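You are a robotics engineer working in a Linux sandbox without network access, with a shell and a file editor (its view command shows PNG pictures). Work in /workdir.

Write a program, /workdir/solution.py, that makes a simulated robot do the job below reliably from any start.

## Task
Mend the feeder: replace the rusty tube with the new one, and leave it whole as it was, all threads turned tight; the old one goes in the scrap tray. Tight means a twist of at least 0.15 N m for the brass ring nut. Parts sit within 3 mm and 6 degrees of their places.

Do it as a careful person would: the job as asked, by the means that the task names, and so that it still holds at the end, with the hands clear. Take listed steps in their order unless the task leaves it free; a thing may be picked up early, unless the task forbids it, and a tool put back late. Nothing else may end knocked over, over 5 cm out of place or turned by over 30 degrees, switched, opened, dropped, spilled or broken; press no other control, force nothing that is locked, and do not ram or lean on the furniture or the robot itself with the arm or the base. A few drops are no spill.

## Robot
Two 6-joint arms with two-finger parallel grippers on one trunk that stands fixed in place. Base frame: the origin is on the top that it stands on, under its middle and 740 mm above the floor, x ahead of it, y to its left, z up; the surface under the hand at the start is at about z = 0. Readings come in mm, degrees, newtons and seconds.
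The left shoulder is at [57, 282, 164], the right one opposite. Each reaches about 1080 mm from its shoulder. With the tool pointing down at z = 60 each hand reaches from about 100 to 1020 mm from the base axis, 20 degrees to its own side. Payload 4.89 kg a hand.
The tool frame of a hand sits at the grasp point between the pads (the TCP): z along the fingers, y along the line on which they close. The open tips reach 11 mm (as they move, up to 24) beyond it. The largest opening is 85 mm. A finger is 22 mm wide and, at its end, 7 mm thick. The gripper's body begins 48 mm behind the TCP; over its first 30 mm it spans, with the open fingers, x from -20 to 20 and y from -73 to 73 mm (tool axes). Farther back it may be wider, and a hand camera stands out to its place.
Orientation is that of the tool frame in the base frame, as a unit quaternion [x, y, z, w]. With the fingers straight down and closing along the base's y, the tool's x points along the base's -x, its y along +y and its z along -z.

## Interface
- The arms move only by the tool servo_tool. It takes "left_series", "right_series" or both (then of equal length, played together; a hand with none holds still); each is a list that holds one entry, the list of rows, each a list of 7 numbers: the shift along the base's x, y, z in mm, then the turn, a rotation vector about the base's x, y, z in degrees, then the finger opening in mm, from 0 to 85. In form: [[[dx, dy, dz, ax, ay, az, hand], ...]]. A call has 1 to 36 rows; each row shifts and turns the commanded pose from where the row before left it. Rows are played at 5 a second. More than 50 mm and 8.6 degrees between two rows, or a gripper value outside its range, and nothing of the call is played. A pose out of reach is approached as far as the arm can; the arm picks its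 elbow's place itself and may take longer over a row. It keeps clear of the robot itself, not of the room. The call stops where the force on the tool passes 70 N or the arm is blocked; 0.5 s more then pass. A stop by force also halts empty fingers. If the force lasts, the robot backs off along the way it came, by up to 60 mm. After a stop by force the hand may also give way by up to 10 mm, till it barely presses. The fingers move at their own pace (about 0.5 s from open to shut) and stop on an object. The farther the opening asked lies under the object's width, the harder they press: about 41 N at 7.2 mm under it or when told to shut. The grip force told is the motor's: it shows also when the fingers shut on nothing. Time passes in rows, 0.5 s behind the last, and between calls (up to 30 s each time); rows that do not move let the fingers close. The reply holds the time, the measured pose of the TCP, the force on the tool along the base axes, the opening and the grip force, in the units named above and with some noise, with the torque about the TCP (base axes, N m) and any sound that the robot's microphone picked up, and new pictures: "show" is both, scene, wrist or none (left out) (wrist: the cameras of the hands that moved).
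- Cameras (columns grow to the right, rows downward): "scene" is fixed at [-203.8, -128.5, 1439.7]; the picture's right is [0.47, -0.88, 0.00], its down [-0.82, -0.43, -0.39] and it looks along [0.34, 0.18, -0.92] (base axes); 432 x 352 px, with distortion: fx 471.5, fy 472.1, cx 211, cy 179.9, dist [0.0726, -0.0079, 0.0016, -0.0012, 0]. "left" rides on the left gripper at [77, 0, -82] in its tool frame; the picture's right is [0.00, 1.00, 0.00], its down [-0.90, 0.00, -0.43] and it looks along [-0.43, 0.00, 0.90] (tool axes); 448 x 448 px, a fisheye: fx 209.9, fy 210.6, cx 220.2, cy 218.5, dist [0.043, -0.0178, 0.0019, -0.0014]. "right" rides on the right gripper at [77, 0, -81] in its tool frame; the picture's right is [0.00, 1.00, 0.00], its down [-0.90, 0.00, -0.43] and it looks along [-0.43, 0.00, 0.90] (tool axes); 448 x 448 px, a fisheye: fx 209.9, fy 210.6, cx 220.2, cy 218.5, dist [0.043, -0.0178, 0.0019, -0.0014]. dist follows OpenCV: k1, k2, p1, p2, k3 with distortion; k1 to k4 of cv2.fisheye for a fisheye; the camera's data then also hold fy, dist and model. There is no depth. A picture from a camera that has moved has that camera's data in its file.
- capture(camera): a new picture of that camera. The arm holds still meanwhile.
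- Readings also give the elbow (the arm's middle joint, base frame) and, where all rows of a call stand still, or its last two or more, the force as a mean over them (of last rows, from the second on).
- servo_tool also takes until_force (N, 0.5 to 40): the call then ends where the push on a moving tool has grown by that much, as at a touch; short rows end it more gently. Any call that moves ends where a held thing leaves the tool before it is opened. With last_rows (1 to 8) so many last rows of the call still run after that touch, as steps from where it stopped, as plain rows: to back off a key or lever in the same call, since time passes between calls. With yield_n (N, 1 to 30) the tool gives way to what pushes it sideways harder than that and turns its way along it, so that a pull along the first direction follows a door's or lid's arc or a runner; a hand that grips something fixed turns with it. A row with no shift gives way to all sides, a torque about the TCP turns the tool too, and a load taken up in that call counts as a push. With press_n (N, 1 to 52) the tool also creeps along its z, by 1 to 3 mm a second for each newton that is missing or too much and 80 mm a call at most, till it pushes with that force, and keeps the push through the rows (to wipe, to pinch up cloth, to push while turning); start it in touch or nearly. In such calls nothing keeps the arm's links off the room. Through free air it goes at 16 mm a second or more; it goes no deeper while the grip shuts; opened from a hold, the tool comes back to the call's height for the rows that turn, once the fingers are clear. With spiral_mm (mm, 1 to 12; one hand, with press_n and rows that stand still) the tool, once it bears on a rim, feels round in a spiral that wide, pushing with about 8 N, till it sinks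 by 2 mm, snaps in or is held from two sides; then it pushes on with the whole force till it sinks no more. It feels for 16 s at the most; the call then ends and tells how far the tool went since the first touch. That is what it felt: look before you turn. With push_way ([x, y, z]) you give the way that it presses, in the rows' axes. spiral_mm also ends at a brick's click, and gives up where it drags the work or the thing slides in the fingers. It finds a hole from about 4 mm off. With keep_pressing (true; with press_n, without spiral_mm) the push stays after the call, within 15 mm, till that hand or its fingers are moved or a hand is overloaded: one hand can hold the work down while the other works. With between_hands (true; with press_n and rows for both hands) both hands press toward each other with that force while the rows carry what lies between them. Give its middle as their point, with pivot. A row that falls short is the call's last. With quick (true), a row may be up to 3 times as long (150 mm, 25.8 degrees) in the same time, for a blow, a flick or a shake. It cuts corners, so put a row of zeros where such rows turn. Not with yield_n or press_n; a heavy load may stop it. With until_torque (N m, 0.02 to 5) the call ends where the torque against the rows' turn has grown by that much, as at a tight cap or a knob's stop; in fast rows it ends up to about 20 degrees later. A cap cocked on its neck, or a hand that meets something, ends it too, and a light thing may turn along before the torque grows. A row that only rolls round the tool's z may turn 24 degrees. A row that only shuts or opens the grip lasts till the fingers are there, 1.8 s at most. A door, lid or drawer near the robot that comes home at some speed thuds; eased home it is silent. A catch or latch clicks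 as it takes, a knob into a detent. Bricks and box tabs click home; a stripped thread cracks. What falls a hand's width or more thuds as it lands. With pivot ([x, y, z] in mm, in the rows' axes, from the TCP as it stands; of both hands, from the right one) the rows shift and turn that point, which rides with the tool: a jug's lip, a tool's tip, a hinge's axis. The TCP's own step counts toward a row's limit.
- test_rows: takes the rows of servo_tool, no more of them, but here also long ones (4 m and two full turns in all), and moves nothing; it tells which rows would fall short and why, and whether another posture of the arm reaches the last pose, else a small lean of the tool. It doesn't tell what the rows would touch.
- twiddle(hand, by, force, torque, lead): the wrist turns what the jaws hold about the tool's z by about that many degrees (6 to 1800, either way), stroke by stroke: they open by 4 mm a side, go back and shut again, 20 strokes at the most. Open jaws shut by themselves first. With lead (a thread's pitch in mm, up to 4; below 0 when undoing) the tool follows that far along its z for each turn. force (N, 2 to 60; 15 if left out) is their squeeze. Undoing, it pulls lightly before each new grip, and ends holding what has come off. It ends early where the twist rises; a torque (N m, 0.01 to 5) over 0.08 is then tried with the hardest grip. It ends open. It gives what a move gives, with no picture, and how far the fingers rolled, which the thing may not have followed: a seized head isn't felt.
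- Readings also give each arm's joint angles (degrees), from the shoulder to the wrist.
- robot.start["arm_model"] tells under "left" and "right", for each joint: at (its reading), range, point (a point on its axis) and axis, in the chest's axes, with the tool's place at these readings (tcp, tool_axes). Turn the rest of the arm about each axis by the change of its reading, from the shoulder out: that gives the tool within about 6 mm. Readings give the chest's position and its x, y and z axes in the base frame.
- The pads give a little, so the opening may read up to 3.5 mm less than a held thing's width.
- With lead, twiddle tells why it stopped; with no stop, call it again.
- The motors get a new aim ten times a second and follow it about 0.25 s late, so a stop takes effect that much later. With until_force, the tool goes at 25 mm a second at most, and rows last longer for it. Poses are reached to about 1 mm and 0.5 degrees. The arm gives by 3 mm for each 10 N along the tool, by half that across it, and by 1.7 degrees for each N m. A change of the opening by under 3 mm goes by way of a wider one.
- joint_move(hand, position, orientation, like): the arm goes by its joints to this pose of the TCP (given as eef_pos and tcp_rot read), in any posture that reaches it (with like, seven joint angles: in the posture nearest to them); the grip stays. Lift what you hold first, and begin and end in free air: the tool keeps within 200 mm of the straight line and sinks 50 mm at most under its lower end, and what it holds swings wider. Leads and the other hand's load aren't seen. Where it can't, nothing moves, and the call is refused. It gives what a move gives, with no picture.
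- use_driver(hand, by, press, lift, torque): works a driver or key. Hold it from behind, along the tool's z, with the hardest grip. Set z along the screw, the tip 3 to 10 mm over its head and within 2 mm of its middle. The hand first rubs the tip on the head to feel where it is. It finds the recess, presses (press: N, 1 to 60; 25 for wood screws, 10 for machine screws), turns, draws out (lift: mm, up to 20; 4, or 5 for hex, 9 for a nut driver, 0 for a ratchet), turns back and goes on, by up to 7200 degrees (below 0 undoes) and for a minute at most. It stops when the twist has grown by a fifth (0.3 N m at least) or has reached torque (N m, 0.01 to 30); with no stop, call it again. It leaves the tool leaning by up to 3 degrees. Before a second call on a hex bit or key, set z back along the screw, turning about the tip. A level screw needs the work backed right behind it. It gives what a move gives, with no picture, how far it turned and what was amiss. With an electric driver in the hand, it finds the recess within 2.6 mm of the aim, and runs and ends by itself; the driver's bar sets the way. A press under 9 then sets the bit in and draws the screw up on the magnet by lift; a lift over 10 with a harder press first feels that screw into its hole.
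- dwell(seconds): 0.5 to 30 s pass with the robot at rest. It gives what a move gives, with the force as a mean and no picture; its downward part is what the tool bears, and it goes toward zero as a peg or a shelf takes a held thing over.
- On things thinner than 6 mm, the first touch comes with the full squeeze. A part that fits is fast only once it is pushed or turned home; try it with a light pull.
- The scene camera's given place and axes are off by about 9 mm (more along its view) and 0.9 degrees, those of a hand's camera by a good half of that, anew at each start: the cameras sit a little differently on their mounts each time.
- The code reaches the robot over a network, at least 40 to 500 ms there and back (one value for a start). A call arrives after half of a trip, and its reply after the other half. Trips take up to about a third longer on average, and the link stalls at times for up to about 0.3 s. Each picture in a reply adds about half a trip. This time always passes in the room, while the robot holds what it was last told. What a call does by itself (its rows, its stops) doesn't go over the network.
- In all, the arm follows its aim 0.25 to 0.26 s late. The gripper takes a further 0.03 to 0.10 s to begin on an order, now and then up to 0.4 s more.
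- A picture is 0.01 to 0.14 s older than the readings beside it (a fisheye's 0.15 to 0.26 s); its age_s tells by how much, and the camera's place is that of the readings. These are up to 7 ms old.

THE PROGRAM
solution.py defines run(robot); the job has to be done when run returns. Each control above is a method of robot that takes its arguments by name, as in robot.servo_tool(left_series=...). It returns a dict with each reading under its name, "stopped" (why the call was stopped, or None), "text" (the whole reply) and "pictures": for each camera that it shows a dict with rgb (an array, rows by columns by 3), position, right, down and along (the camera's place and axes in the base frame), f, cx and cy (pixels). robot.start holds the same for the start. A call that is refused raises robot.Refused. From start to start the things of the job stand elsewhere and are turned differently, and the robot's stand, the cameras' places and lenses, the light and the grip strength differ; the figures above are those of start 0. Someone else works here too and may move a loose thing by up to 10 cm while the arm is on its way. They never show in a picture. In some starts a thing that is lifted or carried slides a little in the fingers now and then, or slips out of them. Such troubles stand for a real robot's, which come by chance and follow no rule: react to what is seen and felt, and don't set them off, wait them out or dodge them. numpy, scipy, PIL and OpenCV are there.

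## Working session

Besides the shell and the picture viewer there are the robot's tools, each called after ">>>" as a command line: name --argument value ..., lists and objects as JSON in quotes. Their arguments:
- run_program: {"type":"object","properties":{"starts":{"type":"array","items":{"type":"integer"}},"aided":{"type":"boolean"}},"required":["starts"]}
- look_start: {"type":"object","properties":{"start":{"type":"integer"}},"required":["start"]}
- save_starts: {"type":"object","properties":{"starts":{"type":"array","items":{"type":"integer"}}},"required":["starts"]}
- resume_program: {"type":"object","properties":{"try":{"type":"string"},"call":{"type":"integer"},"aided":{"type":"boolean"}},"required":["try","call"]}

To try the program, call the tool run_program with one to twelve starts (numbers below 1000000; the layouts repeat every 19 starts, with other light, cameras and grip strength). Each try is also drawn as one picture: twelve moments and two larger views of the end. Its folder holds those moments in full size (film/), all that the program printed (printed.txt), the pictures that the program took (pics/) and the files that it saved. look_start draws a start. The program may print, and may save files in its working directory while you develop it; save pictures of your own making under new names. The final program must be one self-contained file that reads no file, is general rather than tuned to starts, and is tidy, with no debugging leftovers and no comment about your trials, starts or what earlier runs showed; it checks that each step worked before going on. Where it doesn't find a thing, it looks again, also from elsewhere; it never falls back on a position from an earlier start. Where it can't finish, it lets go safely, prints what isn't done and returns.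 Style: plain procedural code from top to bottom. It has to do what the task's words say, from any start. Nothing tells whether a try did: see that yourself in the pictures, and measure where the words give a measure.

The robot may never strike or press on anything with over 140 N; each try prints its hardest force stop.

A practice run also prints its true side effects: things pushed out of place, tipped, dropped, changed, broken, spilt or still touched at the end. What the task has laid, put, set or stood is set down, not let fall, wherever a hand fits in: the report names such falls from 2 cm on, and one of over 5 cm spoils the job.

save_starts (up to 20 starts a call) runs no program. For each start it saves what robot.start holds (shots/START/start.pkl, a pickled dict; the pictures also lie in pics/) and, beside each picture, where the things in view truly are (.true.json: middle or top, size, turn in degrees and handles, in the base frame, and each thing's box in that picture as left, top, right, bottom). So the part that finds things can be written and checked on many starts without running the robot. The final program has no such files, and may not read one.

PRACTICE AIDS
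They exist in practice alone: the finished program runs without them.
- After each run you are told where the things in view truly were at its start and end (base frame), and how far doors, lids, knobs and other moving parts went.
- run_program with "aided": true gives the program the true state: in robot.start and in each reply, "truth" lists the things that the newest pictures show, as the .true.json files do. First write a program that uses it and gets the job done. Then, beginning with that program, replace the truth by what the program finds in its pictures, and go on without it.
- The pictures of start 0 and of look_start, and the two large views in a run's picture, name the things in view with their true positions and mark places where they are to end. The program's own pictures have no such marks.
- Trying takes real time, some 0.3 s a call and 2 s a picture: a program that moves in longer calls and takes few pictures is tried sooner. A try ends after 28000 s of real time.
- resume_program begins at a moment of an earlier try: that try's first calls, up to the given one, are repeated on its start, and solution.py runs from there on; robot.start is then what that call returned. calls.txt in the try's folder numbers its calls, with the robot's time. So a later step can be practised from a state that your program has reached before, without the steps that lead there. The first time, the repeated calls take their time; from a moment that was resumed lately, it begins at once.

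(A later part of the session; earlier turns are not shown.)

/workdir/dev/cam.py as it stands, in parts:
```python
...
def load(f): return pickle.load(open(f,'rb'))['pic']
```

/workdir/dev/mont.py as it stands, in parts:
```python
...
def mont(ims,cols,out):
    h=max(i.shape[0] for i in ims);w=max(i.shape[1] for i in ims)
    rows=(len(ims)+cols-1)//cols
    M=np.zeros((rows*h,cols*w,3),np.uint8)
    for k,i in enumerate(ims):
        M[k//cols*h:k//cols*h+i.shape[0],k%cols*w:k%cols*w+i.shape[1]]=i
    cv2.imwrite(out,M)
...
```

```bash
cd /workdir; ls; ls dev runs; cat dev/base.py; cat dev/e5.py; cat dev/cam.py
```

```text
dev
pics
runs
shots
solution.py
start0
dev:
base.py
cam.py
e1.py
e2.py
e3.py
e4.py
e5.py
e6.py
e7.py
m.png
m2.png
mont.py
pk.py
stats.py

runs:
002_start11
003_start0
004_start0
005_start0
006_start0
006_start11
006_start5
007_start0
007_start14
007_start5
007_start9
008_start0
009_start0
010_start20
010_start21
010_start22
010_start23
010_start25
010_start27
010_start29
010_start30
010_start32
010_start34
010_start36
010_start49
import numpy as np, cv2, pickle
from scipy.spatial.transform import Rotation as Rot

S = {}
def pos(h): return np.array(S['r'][h + '_eef_pos'], float)
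def rot(h): return Rot.from_quat(S['r'][h + '_tcp_rot'])
def F(h): return np.array(S['r'][h + '_contact_force'], float)
def down(yaw, pitch=0.0):
    return Rot.from_euler('z', yaw - 180, degrees=True) * Rot.from_quat([0, 1, 0, 0]) * Rot.from_euler('y', -pitch, degrees=True)
def sync(h):
    S['p'][h] = pos(h); S['R'][h] = rot(h)
def rows_to(h, p, R=None, gap=None, step=40., turn=8.):
    d = np.array(p, float) - S['p'][h]
    w = np.zeros(3) if R is None else (R * S['R'][h].inv()).as_rotvec(degrees=True)
    n = int(max(1, np.ceil(np.linalg.norm(d) / step), np.ceil(np.linalg.norm(w) / turn)))
    g = S['gap'][h] if gap is None else gap
    return [[*(d / n), *(w / n), g] for _ in range(n)]
def play(h, rows, **kw):
    rows = np.array(rows, float)
    rows[:, :6] = np.diff(np.round(np.cumsum(rows[:, :6], 0), 1), axis=0, prepend=0)
    rows = np.round(rows, 1).tolist()
    for i in range(0, len(rows), 36):
        part = rows[i:i + 36]
        r = S['r'] = S['robot'].servo_tool(**{h + '_series': [part]}, **kw)
        S['gap'][h] = part[-1][6]
        for w in part:
            S['p'][h] = S['p'][h] + w[:3]
            S['R'][h] = Rot.from_rotvec(w[3:6], degrees=True) * S['R'][h]
        if r['stopped'] or 'press_n' in kw:
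            if 'until_force' in kw or 'press_n' in kw: S['p'][h][2] = pos(h)[2]
            else: sync(h)
            break
    return r
def still(h, n=2): return [[0, 0, 0, 0, 0, 0, S['gap'][h]]] * n
def move(h, p, R=None, gap=None, step=40., turn=8., rest=0, **kw):
    if gap is not None: S['gap'][h] = gap
    return play(h, rows_to(h, p, R, gap, step, turn) + still(h, rest), **kw)
def grip(h, gap): return play(h, [[0, 0, 0, 0, 0, 0, gap]])
def brief(h, tag=''):
    r = S['r']
    f = lambda v: ' '.join('%g' % round(float(x), 2) for x in v)
    print(tag, 't%.0f' % r['time'], 'p', f(r[h + '_eef_pos']), 'e', f(np.round(pos(h) - S['p'][h], 1)), 'F', f(r[h + '_contact_force']), 'T', f(r[h + '_wrist_torque']), 'g', r[h + '_finger_gap'], round(r[h + '_grip_force']), 'J7', r[h + '_joint angles'][6], (r['stopped'] or '')[:16])
    extra = [l for l in r['text'].split('\n') if not l.startswith(('left_', 'right_', 'time', 'chest', 'left joints', 'right joints', 'stop'))]
    if extra: print('    ', extra)
def snap(h, name):
    r = S['robot'].capture(camera=h)
    pic = r['pictures'][h]
    pickle.dump({'pic': pic, 'truth': r.get('truth'), 'r': {k: v for k, v in S['r'].items() if k != 'pictures'}}, open(name + '.pkl', 'wb'))
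    return r
def init(robot):
    S['robot'] = robot
    S['r'] = robot.start
    S['gap'] = {h: (85 if robot.start[h + '_finger_gap'] > 84 else 0) for h in ('left', 'right')}
    S['p'] = {}; S['R'] = {}
    sync('left'); sync('right')
def tr(r, *names):
    print('     ', '; '.join(f"{t['name'].split()[-1]} {t.get('centre')} {t['yaw']} {t.get('tilt')}" for t in r['truth'] if any(n in t['name'] for n in names) and 'board' not in t['name']))
def roll(h, deg, dz=0., step=22.5, **kw):
    n = int(np.ceil(abs(deg) / step))
    return play(h, [[0, 0, dz / n, 0, 0, deg / n, S['gap'][h]]] * n, **kw)
def settle(h, p, tol=0.5, tries=5, axes=(1, 1, 0)):
    log = []
    for k in range(tries + 1):
        e = (np.array(p, float) - pos(h)) * axes
        log.append(round(float(np.linalg.norm(e)), 1))
        if np.linalg.norm(e) < tol or k == tries: break
        play(h, [[*(e*0.8), 0, 0, 0, S['gap'][h]]])
    print('   settle', log)
def T(name, r=None):
    r = r or S['robot'].start
    for t in r['truth']:
        if t['name'] == name: return np.array(t.get('centre', t.get('top')), float)
def at(h, z): return [*S['p'][h][:2], z]
def run(robot):
    init(robot)
    h='left'
    move('right',[400,-560,430])
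    c=T('brass ring nut'); x,y=c[:2]; tray=T('scrap tray')
    move(h,[330,100,400],down(90),rest=1); snap(h,'s0')
    move(h,[x,y,330],down(90),rest=1); snap(h,'s1')
    move(h,[x,y,270]); roll(h,180); play(h,still(h,1)); snap(h,'s2')
    roll(h,-90); play(h,still(h,1)); snap(h,'s3')
    roll(h,-90); play(h,still(h,1)); snap(h,'s4')
    z=224.
    move(h,[x,y,z],gap=46); settle(h,[x,y,z])
    for k in range(18):
        play(h,[[0,0,0,0,0,0,0]]+[[0,0,0.25,0,0,22.5,0]]*8+[[0,0,2.5,0,0,0,0]]+[[0,0,0,0,0,0,0]]*4); brief(h,f'{k}')
        up=2.5
        if F(h)[2]>-1.9:
            play(h,[[0,0,4,0,0,0,0]]+[[0,0,0,0,0,0,0]]*4); up+=4; brief(h,'   again')
            if abs(F(h)[2])<1.9: break
        play(h,[[0,0,-up,0,0,0,0]]+[[0,0,0,0,0,0,46]]+[[0,0,-1.5/8,0,0,-22.5,46]]*8)
    move(h,[x,y,265]); roll(h,-180); snap(h,'n0')
    park={'nut':[x+160,y-120],'cap':[x+160,y-50],'collar':[x+160,y+40],'roof':[x+270,y-40]}
    def setdown(p,zt,gap,name):
        move(h,[*p,S['p'][h][2]]); move(h,[*p,zt+6])
        move(h,[*p,zt-8],step=2,until_force=2.5); brief(h,name+' down'); q=pos(h); grip(h,gap)
        move(h,at(h,zt+45),rest=1); tr(snap(h,name+'3'),name.split('_')[0])
        return q
    zn=12+(z-184)
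    where={'nut':setdown(park['nut'],zn,46,'nut')}
    spec={'cap':(197,172,50),'roof':(188,138,50),'collar':(159.5,131,80),'tube':(148,24,80)}
    for name in ('cap','roof','collar','tube'):
        zz,zb,g=spec[name]
        move(h,at(h,250)); move(h,[x,y,235],gap=g,rest=1); r=snap(h,name+'0')
        move(h,[x,y,zz+8]); move(h,[x,y,zz],step=2,until_force=3); settle(h,[x,y,zz]); grip(h,0); brief(h,name)
        move(h,at(h,zz+205-zb),step=15,rest=3); brief(h,name+' up'); tr(snap(h,name+'2'),name,'foot')
        if name=='tube': setdown(tray[:2],zz-zb+16,g,'tube_old')
        else: where[name]=setdown(park[name],zz-zb+12,g,name)
    move(h,at(h,250)); move(h,[x,y,235],rest=1); r=snap(h,'bare')
    move(h,[330,100,400],down(90),rest=1); r=snap(h,'survey'); tr(r,'new','foot')
    t=T('new tube',r)
    move(h,[t[0],t[1],240],rest=1); snap(h,'new0')
    move(h,[t[0],t[1],175],rest=1); r=snap(h,'new1'); t=T('new tube',r)
    move(h,[t[0],t[1],137],step=10); settle(h,t); grip(h,0); brief(h,'new')
    move(h,at(h,335),step=20); move(h,[x,y,335],rest=1); tr(snap(h,'new2'),'new'); 
    move(h,[x,y,185],step=20); settle(h,[x,y,0]); move(h,at(h,140),step=2.5,until_force=5); brief(h,'new down'); grip(h,80)
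    move(h,at(h,235),rest=1); r=snap(h,'new3'); tr(r,'new','foot')
    spec['nut']=(224,184,46)
    for name in ('collar','roof','cap','nut'):
        zz,zb,g=spec[name]; q=where[name]
        f=T('feeder foot',r) if T('feeder foot',r) is not None else np.array([x,y,0])
        move(h,at(h,250)); move(h,[q[0],q[1],250],gap=g); move(h,at(h,q[2]+40),rest=1); tr(snap(h,name+'4'),name)
        move(h,q,step=15); settle(h,q); off=pos(h)-q; grip(h,0); brief(h,name+' again')
        zhi=zz-zb+198
        move(h,at(h,zhi+30),step=20); move(h,[f[0],f[1],zhi+30],rest=1); tr(snap(h,name+'5'),name,'foot')
        for d in (4,3,2,1,0,-1,-2):
            tgt=[f[0]+d,f[1]+off[1],zhi]
            move(h,tgt); settle(h,tgt)
            goal=zz-4
            move(h,at(h,goal),step=2,until_force=3); brief(h,f'{name} poke {d}')
            if pos(h)[2]<(zz+3 if name!='nut' else zz+7.5): break
            move(h,at(h,zhi))
        if name!='nut':
            grip(h,g); move(h,at(h,235),rest=1); r=snap(h,name+'6'); tr(r,name,'foot')
    move(h,at(h,pos(h)[2]+8)); roll(h,180); settle(h,tgt); move(h,at(h,goal),step=2,until_force=3); brief(h,'nut on')
    for k in range(18):
        z0=S['p'][h][2]
        play(h,[[0,0,-1,0,0,0,0]]+[[0,0,-0.05,0,0,-15,0]]*12,until_torque=0.1); brief(h,f'in {k}')
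        if S['r']['stopped']: break
        if k==1:
            play(h,[[0,0,5,0,0,0,0]]+still(h,4)); brief(h,'  pull'); play(h,[[0,0,-5,0,0,0,0]])
        play(h,[[0,0,0.5,0,0,0,46]]+[[0,0,0.6/8,0,0,22.5,46]]*8+[[0,0,0,0,0,0,0]])
    for k in range(12):
        play(h,[[0,0,0,0,0,-1.5,0]]*2+still(h,3)); brief(h,'  tight')
        if abs(S['r'][h+'_wrist_torque'][2])>0.5: break
    grip(h,46); move(h,at(h,280),rest=1); tr(snap(h,'end'),'nut','cap','roof','collar','tube','foot')
import numpy as np, cv2, pickle
def project(pic, P):
    d = np.asarray(P, float) - pic['position']
    x, y, z = d @ pic['right'], d @ pic['down'], d @ pic['along']
    k = pic['dist']
    if pic['model'] == 'fisheye':
        r = np.hypot(x, y) + 1e-9
        t = np.arctan2(r, z)
        s = t * (1 + k[0]*t**2 + k[1]*t**4 + k[2]*t**6 + k[3]*t**8) / r
        u, v = x * s, y * s
    else:
        a, b = x / z, y / z
        q = a*a + b*b
        s = 1 + k[0]*q + k[1]*q*q + k[4]*q**3
        u = a*s + 2*k[2]*a*b + k[3]*(q + 2*a*a)
        v = b*s + k[2]*(q + 2*b*b) + 2*k[3]*a*b
    return np.stack([pic['f']*u + pic['cx'], pic['fy']*v + pic['cy']], -1)
def sample(pic, P, interp=cv2.INTER_CUBIC):
    uv = project(pic, P).astype(np.float32)
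    return cv2.remap(pic['rgb'], uv[..., 0], uv[..., 1], interp)
def side(pic, c, z0, z1, half, res=0.2, grid=10):
    c=np.array(c,float); d = c[:2]-pic['position'][:2]; d/=np.linalg.norm(d); u=np.array([d[1],-d[0],0])
    a=np.arange(-half,half,res); z=np.arange(z1,z0,-res)
    P=np.array([c[0],c[1],0])+a[None,:,None]*u+z[:,None,None]*np.array([0,0,1.])
    im=sample(pic,P)[...,::-1].copy()
    for zz in range(int(np.ceil(z0/grid))*grid,int(z1),grid):
        y=int((z1-zz)/res); cv2.line(im,(0,y),(25,y),(0,255,255),1); cv2.putText(im,str(zz),(27,y+4),0,0.45,(0,255,255),1)
        for aa in range(-int(half//grid)*grid,int(half),grid): cv2.circle(im,(int((aa+half)/res),y),1,(255,0,255),-1)
    return im
def top(pic,c,z,half,res=0.2,grid=10):
    a=np.arange(half,-half,-res)
    P=np.stack(np.broadcast_arrays(c[0]+a[:,None],c[1]+a[None,:],z+0*a[:,None]),-1)
    im=sample(pic,P)[...,::-1].copy()
    if grid:
      for i in range(-int(half//grid)*grid,int(half),grid):
        for j in range(-int(half//grid)*grid,int(half),grid): cv2.circle(im,(int((half-j)/res),int((half-i)/res)),1 if (i or j) else 3,(255,0,255),-1)
    return im
def load(f): return pickle.load(open(f,'rb'))['pic']
```

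```bash
cd /workdir; cat dev/pk.py dev/mont.py dev/e7.py dev/stats.py; ls runs/007_start0 runs/010_start30 shots/0; nproc; free -g; python -c "
import pickle
d=pickle.load(open('runs/007_start0/s0.pkl','rb'))
print({k:(v if k!='rgb' else v.shape) for k,v in d['pic'].items()}); 
for t in d['truth']: print(t)
print(d['r'].keys())
import cv2,scipy,numpy; print(cv2.__version__,scipy.__version__,numpy.__version__)"
```

```text
import sys,cv2
from cam import load
from mont import mont
cols=int(sys.argv[1]); sc=float(sys.argv[2]); ims=[]
for f in sys.argv[3:]:
    i=load(f)['rgb'][:380,:,::-1].copy(); i=cv2.resize(i,None,fx=sc,fy=sc,interpolation=cv2.INTER_CUBIC)
    cv2.putText(i,f[-26:-4],(2,12),0,0.45,(0,255,255),1); ims.append(i)
mont(ims,cols,'m.png')
import cv2,numpy as np,sys
def mont(ims,cols,out):
    h=max(i.shape[0] for i in ims);w=max(i.shape[1] for i in ims)
    rows=(len(ims)+cols-1)//cols
    M=np.zeros((rows*h,cols*w,3),np.uint8)
    for k,i in enumerate(ims):
        M[k//cols*h:k//cols*h+i.shape[0],k%cols*w:k%cols*w+i.shape[1]]=i
    cv2.imwrite(out,M)
if __name__=='__main__':
    out=sys.argv[1];cols=int(sys.argv[2]);sc=float(sys.argv[3])
    ims=[]
    for f in sys.argv[4:]:
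        i=cv2.imread(f); i=cv2.resize(i,None,fx=sc,fy=sc,interpolation=cv2.INTER_CUBIC)
        cv2.putText(i,f[-34:],(2,12),0,0.4,(0,255,255),1); ims.append(i)
    mont(ims,cols,out)
def run(robot):
    init(robot)
    h='left'
    move('right',[480,-395,650]); brief('right')
    c=T('brass ring nut'); x,y=c[:2]
    move(h,[330,100,400],down(90),rest=1); r=snap(h,'s0')
    t=T('new tube',r)
    move(h,[x,y,335],down(0),rest=1); snap(h,'s1')
    move(h,[x,y,255]); roll(h,270); play(h,still(h,1)); snap(h,'s2')
    roll(h,-180); play(h,still(h,1)); snap(h,'s4')
    move(h,at(h,300)); move(h,[t[0],t[1],300],rest=1); snap(h,'t0')
    move(h,[t[0],t[1],190],rest=1); snap(h,'t1'); brief(h)
from cam import *
import glob
def ab(rgb):
    L=np.log(rgb.astype(float)+6); return np.stack([L[...,0]-L[...,1],L[...,1]-L[...,2],L.mean(-1)],-1)
def patch(pic,c,r0,r1):
    t=np.linspace(0,6.28,24)[:,None]; r=np.linspace(r0,r1,5)[None]
    P=np.stack([c[0]+r*np.cos(t),c[1]+r*np.sin(t),c[2]+0*r*t],-1)
    return np.median(ab(sample(pic,P)).reshape(-1,3),0)
for d in sorted(glob.glob('../runs/010_*'))+sorted(glob.glob('../runs/007_*')):
    D=pickle.load(open(d+'/s0.pkl','rb')); pic=D['pic']; T={t['name']:t.get('centre',t.get('top')) for t in D['truth']}
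    f=T['feeder roof']; b=patch(pic,[f[0]+180,f[1]+100,12],0,70)
    s1=load(d+'/s1.pkl'); s4=load(d+'/s4.pkl')
    o=[b,patch(pic,[80,200,0],0,30)-b,patch(pic,[f[0],f[1],148],35,50)-b,patch(s1,[f[0],f[1]-190,16],0,25)-b,patch(pic,[740,f[1]-100,60],0,20)-b,patch(s4,[f[0],f[1],182],10,13)-b]
    print(d[-7:],' | '.join(' '.join('%5.2f'%v for v in x) for x in o))
runs/007_start0:
bare.pkl
calls.txt
cap0.pkl
cap2.pkl
cap3.pkl
cap4.pkl
cap5.pkl
cap6.pkl
collar0.pkl
collar2.pkl
collar3.pkl
collar4.pkl
collar5.pkl
collar6.pkl
end.pkl
film
film.png
n0.pkl
new0.pkl
new1.pkl
new2.pkl
new3.pkl
nut3.pkl
nut4.pkl
nut5.pkl
pics
printed.txt
roof0.pkl
roof2.pkl
roof3.pkl
roof4.pkl
roof5.pkl
roof6.pkl
s0.pkl
s1.pkl
s2.pkl
s3.pkl
s4.pkl
solution.py
survey.pkl
tube0.pkl
tube2.pkl
tube_old3.pkl

runs/010_start30:
calls.txt
film
film.png
pics
printed.txt
s0.pkl
s1.pkl
s2.pkl
s4.pkl
solution.py
t0.pkl
t1.pkl

shots/0:
pics
start.pkl
2
               total        used        free      shared  buff/cache   available
Mem:               3           0           3           0           0           3
Swap:              0           0           0
{'position': array([329.2, 177.9, 484.8]), 'right': array([1.    , 0.0018, 0.0021]), 'down': array([ 8.000e-04, -9.040e-01,  4.275e-01]), 'along': array([ 0.0027, -0.4275, -0.904 ]), 'f': 209.9, 'cx': 220.2, 'cy': 218.5, 'fy': 210.6, 'dist': array([ 0.043 , -0.0178,  0.0019, -0.0014]), 'model': 'fisheye', 'age_s': 0.237, 'rgb': (448, 448, 3)}
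{'name': 'new tube', 'centre': [158.0, 192.0, 69.0], 'size': [56.0, 55.0, 114.0], 'yaw': -54.0, 'tilt': 0, 'foot_top_z': [12.0, 126.0]}
{'name': 'feeder roof', 'centre': [225.0, 20.0, 155.0], 'size': [120.0, 117.0, 34.0], 'yaw': -90.0, 'tilt': 0, 'foot_top_z': [138.0, 172.0]}
{'name': 'red rain cap', 'centre': [225.0, 20.0, 178.0], 'size': [28.0, 27.0, 12.0], 'yaw': -90.0, 'tilt': 0, 'foot_top_z': [172.0, 184.0]}
{'name': 'brass ring nut', 'centre': [225.0, 20.0, 206.0], 'size': [36.0, 18.0, 45.0], 'yaw': -90.0, 'tilt': 0, 'foot_top_z': [184.0, 229.0]}
{'name': 'rusty tube', 'centre': [225.0, 20.0, 81.0], 'size': [56.0, 55.0, 114.0], 'yaw': -90.0, 'tilt': 0, 'foot_top_z': [24.0, 138.0]}
{'name': 'scrap tray', 'top': [225.0, -158.0, 16.0], 'size': [144.0, 114.0], 'yaw': -90.0}
{'name': 'feeder foot', 'centre': [225.0, 20.0, 103.0], 'size': [110.0, 110.0, 181.0], 'yaw': -90.0, 'tilt': 0, 'foot_top_z': [12.0, 193.0]}
{'name': 'nut feeder job board', 'centre': [421.0, 200.0, 11.0], 'size': [880.0, 540.0, 21.0], 'yaw': -90.0, 'tilt': 0, 'foot_top_z': [0.0, 21.0]}
dict_keys(['stopped', 'text', 'time', 'left_eef_pos', 'left_tcp_rot', 'left_contact_force', 'left_wrist_torque', 'left_finger_gap', 'left_grip_force', 'left_joint angles', 'left_elbow', 'right_eef_pos', 'right_tcp_rot', 'right_contact_force', 'right_wrist_torque', 'right_finger_gap', 'right_grip_force', 'right_joint angles', 'right_elbow', "left joints allow a turn about the tool's z of", 'chest position', 'chest axes', 'truth'])
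4.12.0 1.16.1 2.3.5
```

View /workdir/start0/pics/000_scene.png

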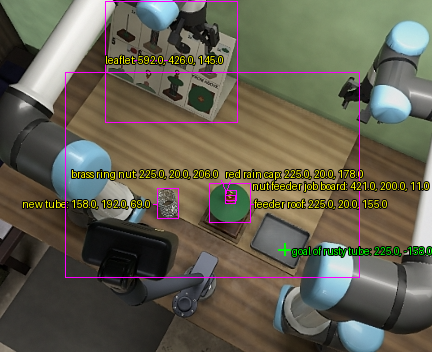

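```bash
cd /workdir/dev; python pk.py 4 1.0 ../runs/010_start*/s0.pkl; cp m.png m2.png; python pk.py 4 1.0 ../runs/007_start14/{s1,s2,s3,s4,n0,cap0,cap2,roof0,roof2,collar0,collar2,tube0}.pkl
```

```text
(no output)
```

View /workdir/dev/m2.png

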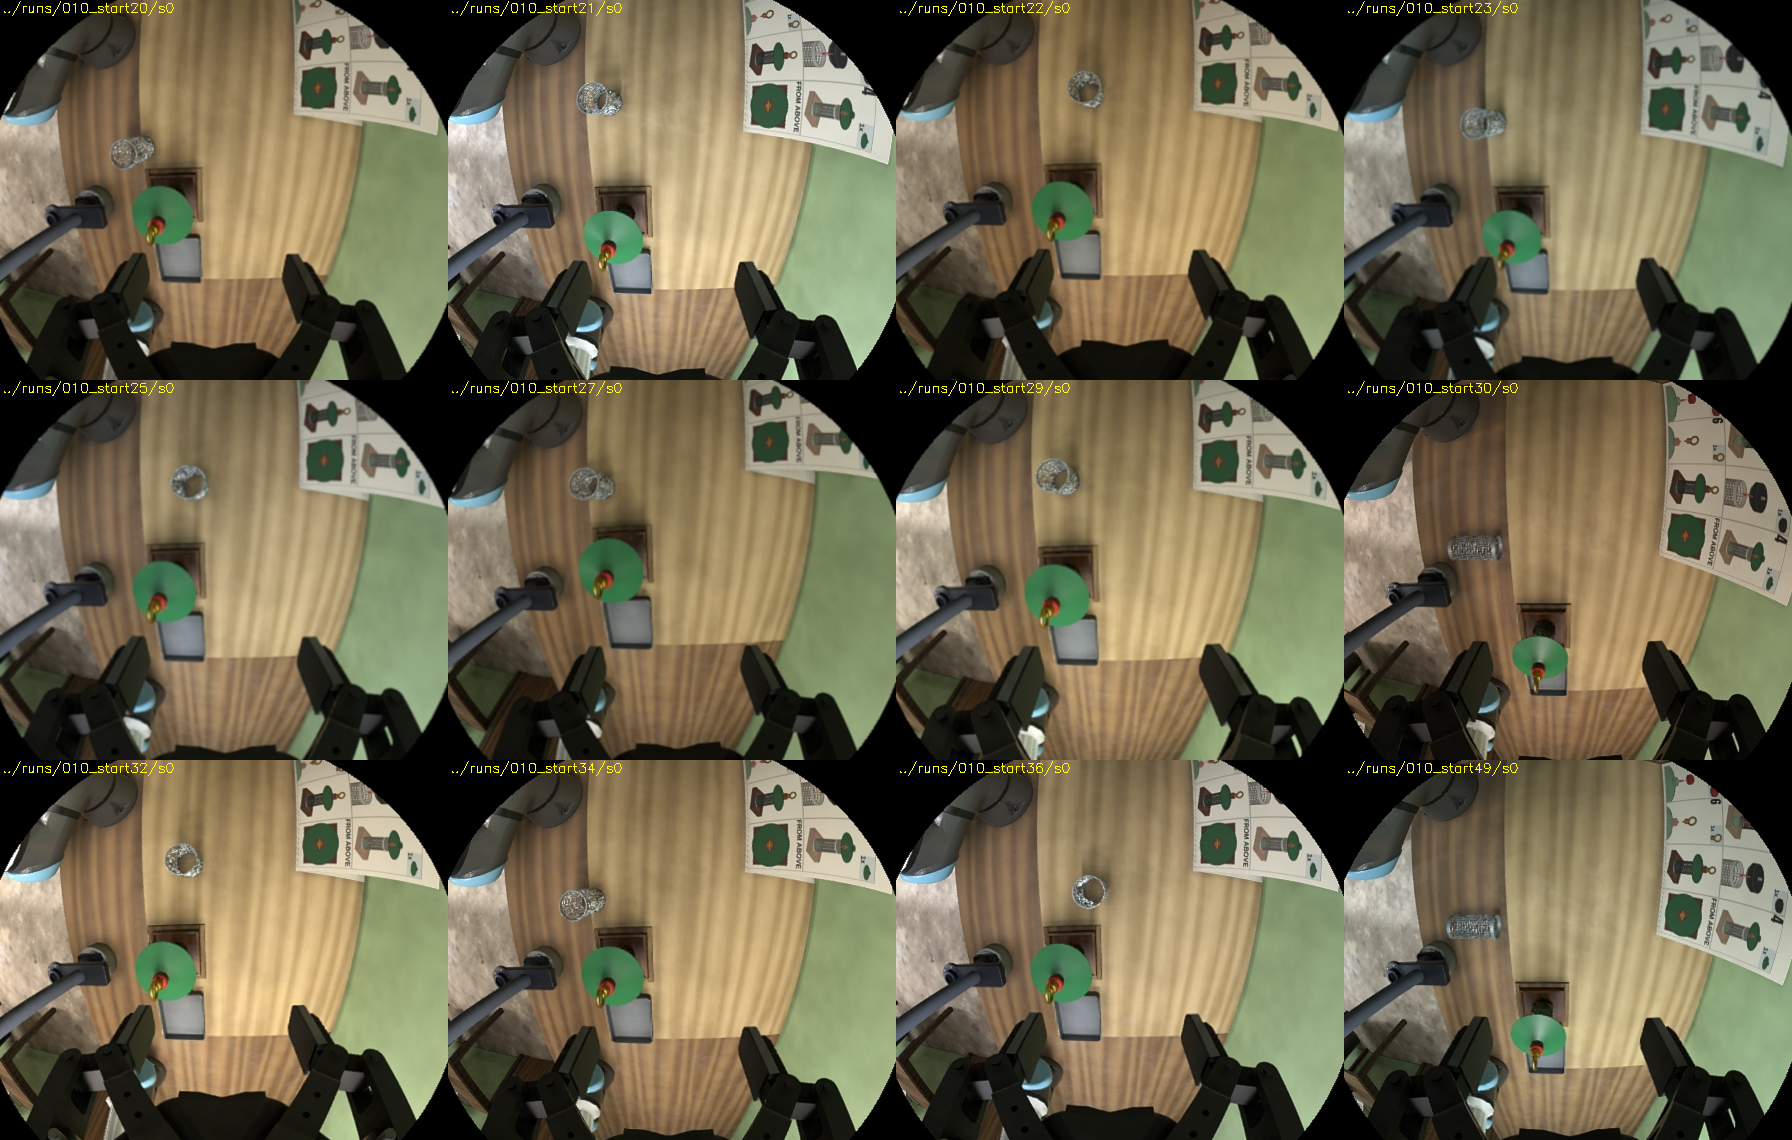

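View /workdir/dev/m.png

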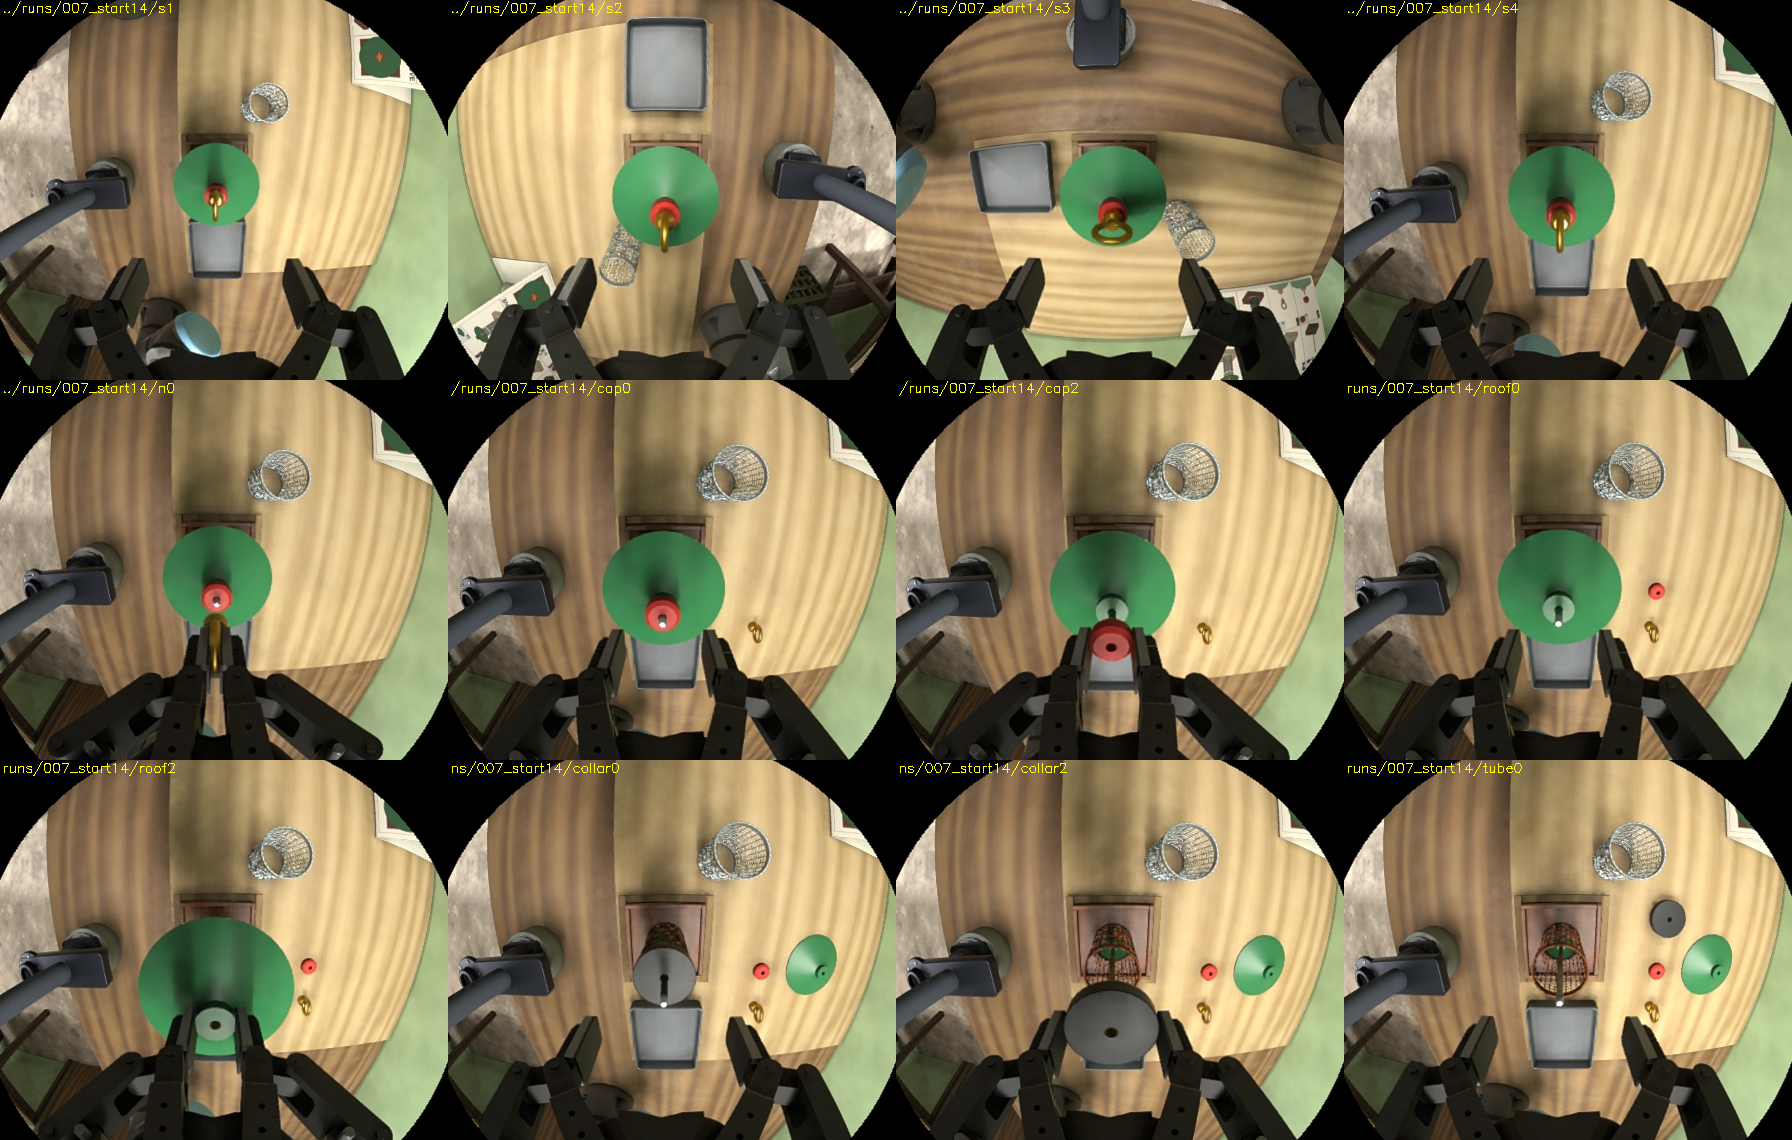

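```bash
cd /workdir/dev; python pk.py 4 1.0 ../runs/007_start14/{tube2,tube_old3,bare,survey,new0,new1,new2,new3,collar4,collar5,collar6,roof4,roof5,roof6,cap4,cap5,cap6,nut4,nut5,end}.pkl
```

```text
(no output)
```

View /workdir/dev/m.png

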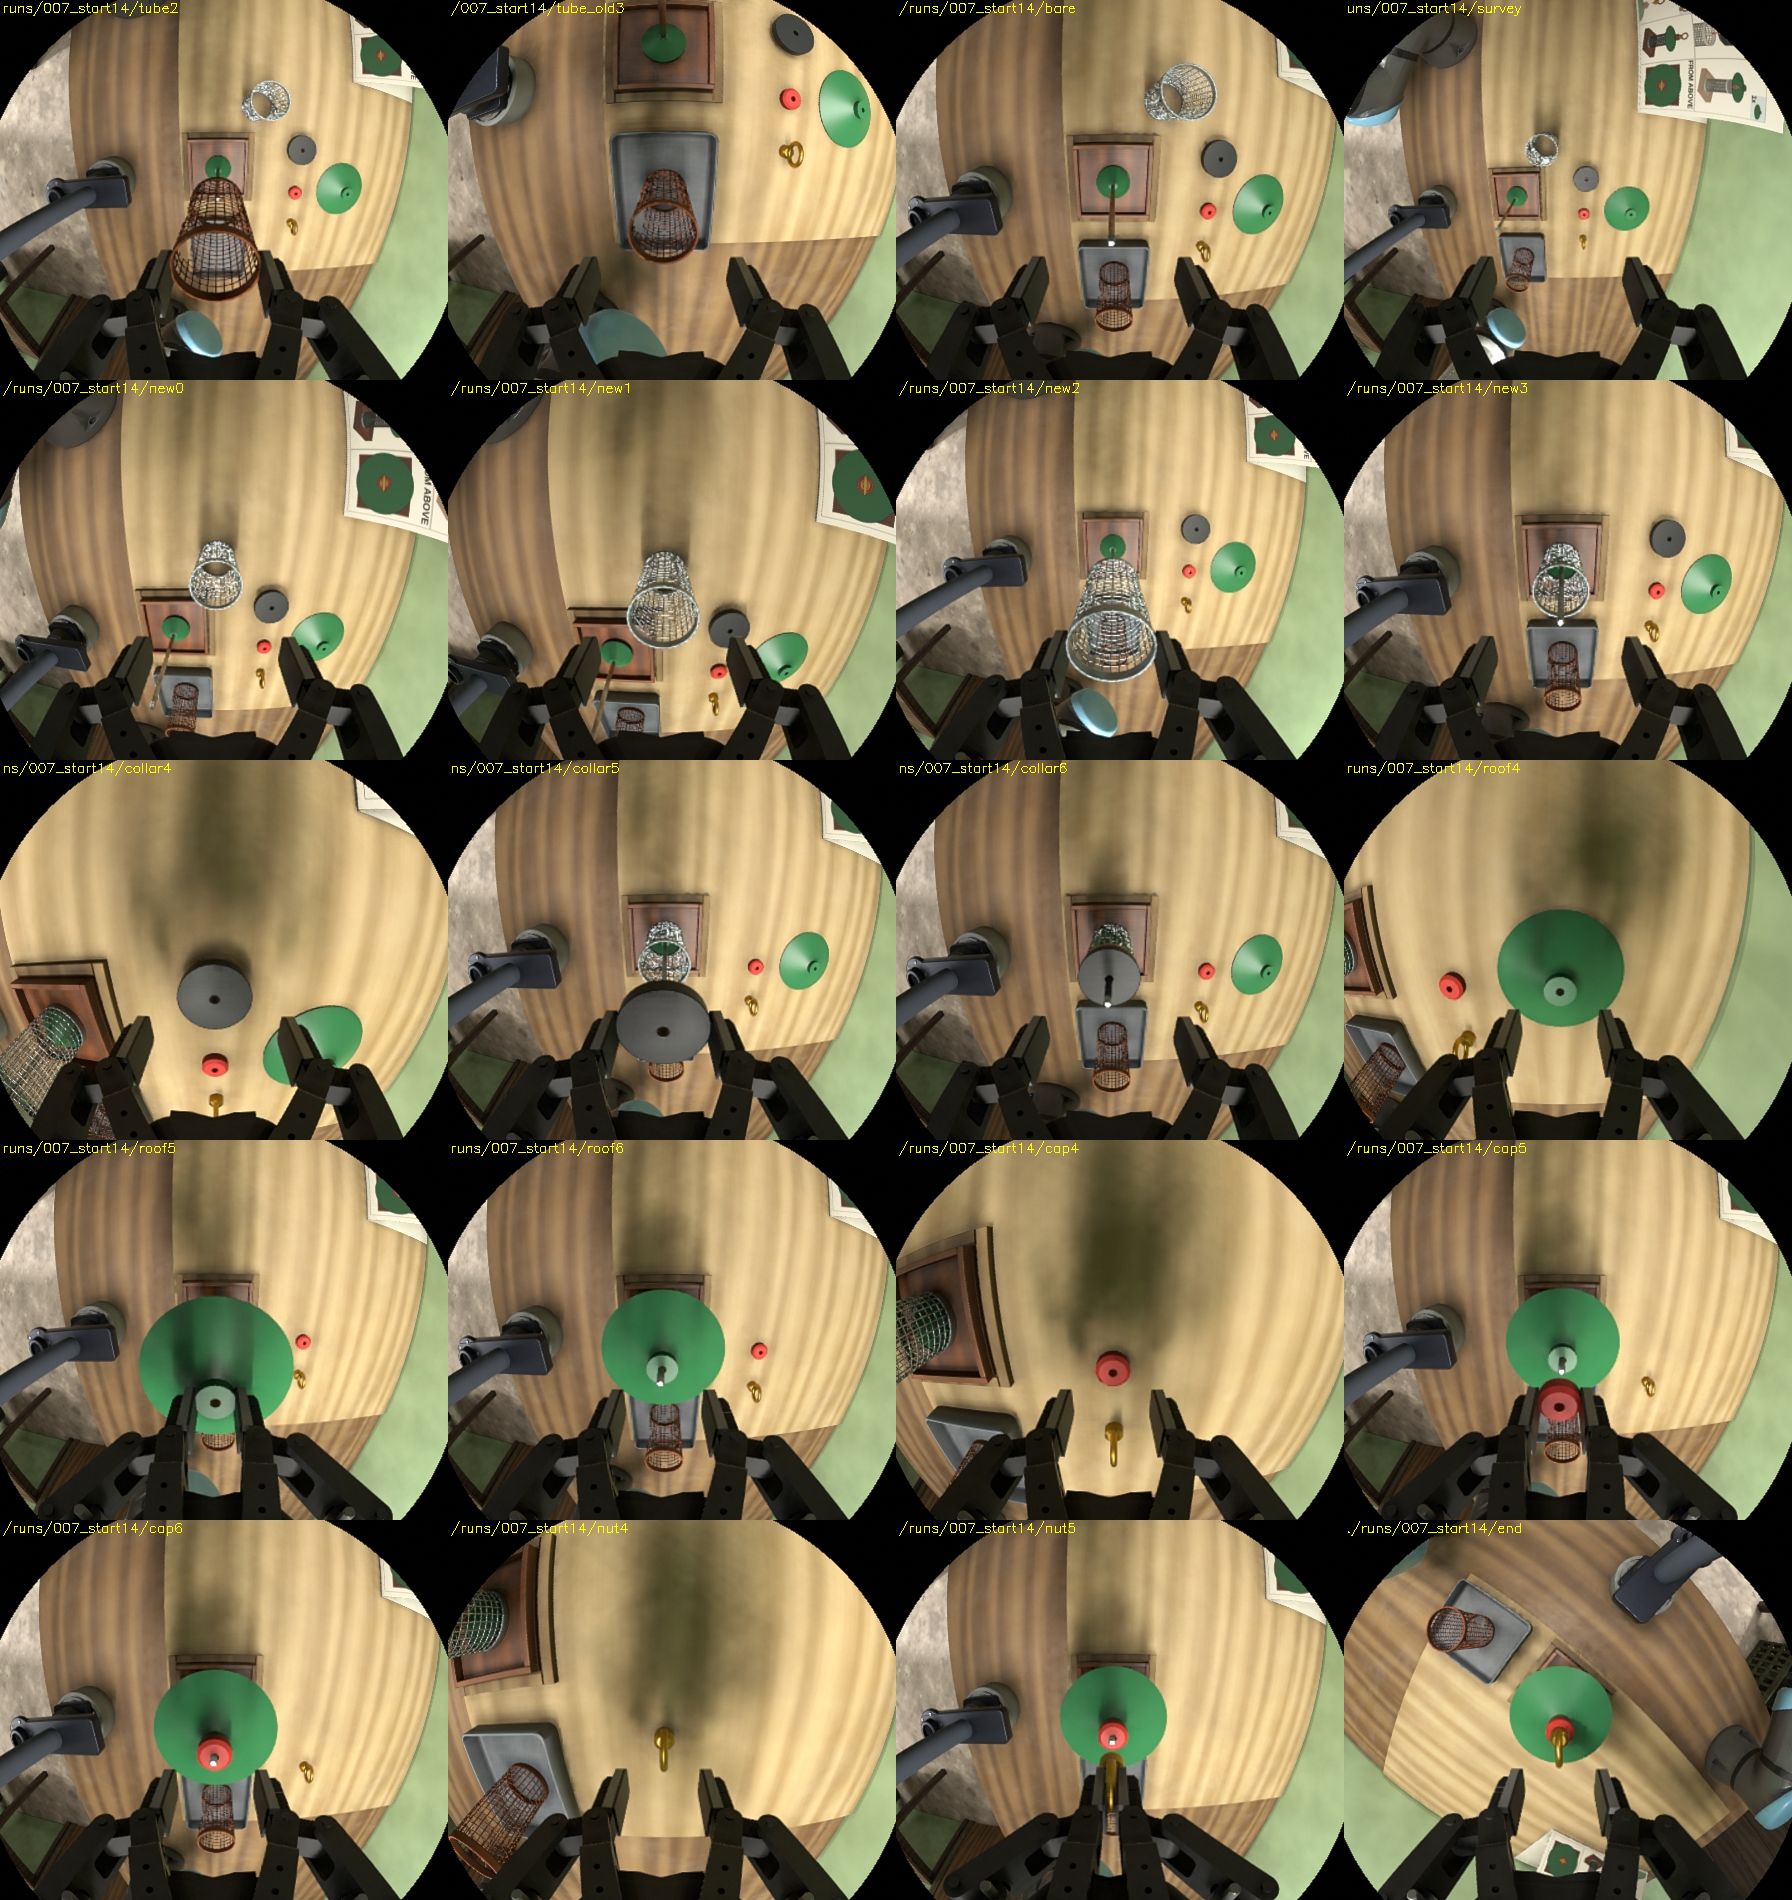

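```bash
cd /workdir/dev; cat > cm.py <<'E'
from cam import *
from mont import mont
import sys
ims=[]
for f in sys.argv[1:]:
    pic=load(f); rgb=pic['rgb']; L=np.log(cv2.GaussianBlur(rgb.astype(np.float32),(0,0),0.6)+6)
    a=L[...,0]-L[...,1]; b=L[...,1]-L[...,2]
    s0=load(f.rsplit('/',1)[0]+'/s0.pkl')['rgb'][60:260,150:300].reshape(-1,3); L0=np.log(s0+6.)
    a0=np.median(L0[:,0]-L0[:,1]); b0=np.median(L0[:,1]-L0[:,2])
    ims+= [rgb[:340,:,::-1], cv2.applyColorMap(np.clip((a-a0)*128+128,0,255).astype(np.uint8),cv2.COLORMAP_TURBO)[:340], cv2.applyColorMap(np.clip((b-b0)*200+128,0,255).astype(np.uint8),cv2.COLORMAP_TURBO)[:340]]
bar=np.repeat(np.linspace(0,255,448).astype(np.uint8)[None],20,0)
ims=[i.copy() for i in ims]; ims[1][-20:]=cv2.applyColorMap(bar,cv2.COLORMAP_TURBO)
mont(ims,3,'m.png')
E
python cm.py ../runs/007_start14/new3.pkl ../runs/007_start0/cap4.pkl ../runs/007_start5/bare.pkl ../runs/007_start9/cap2.pkl ../runs/010_start30/t0.pkl
```

```text
(no output)
```

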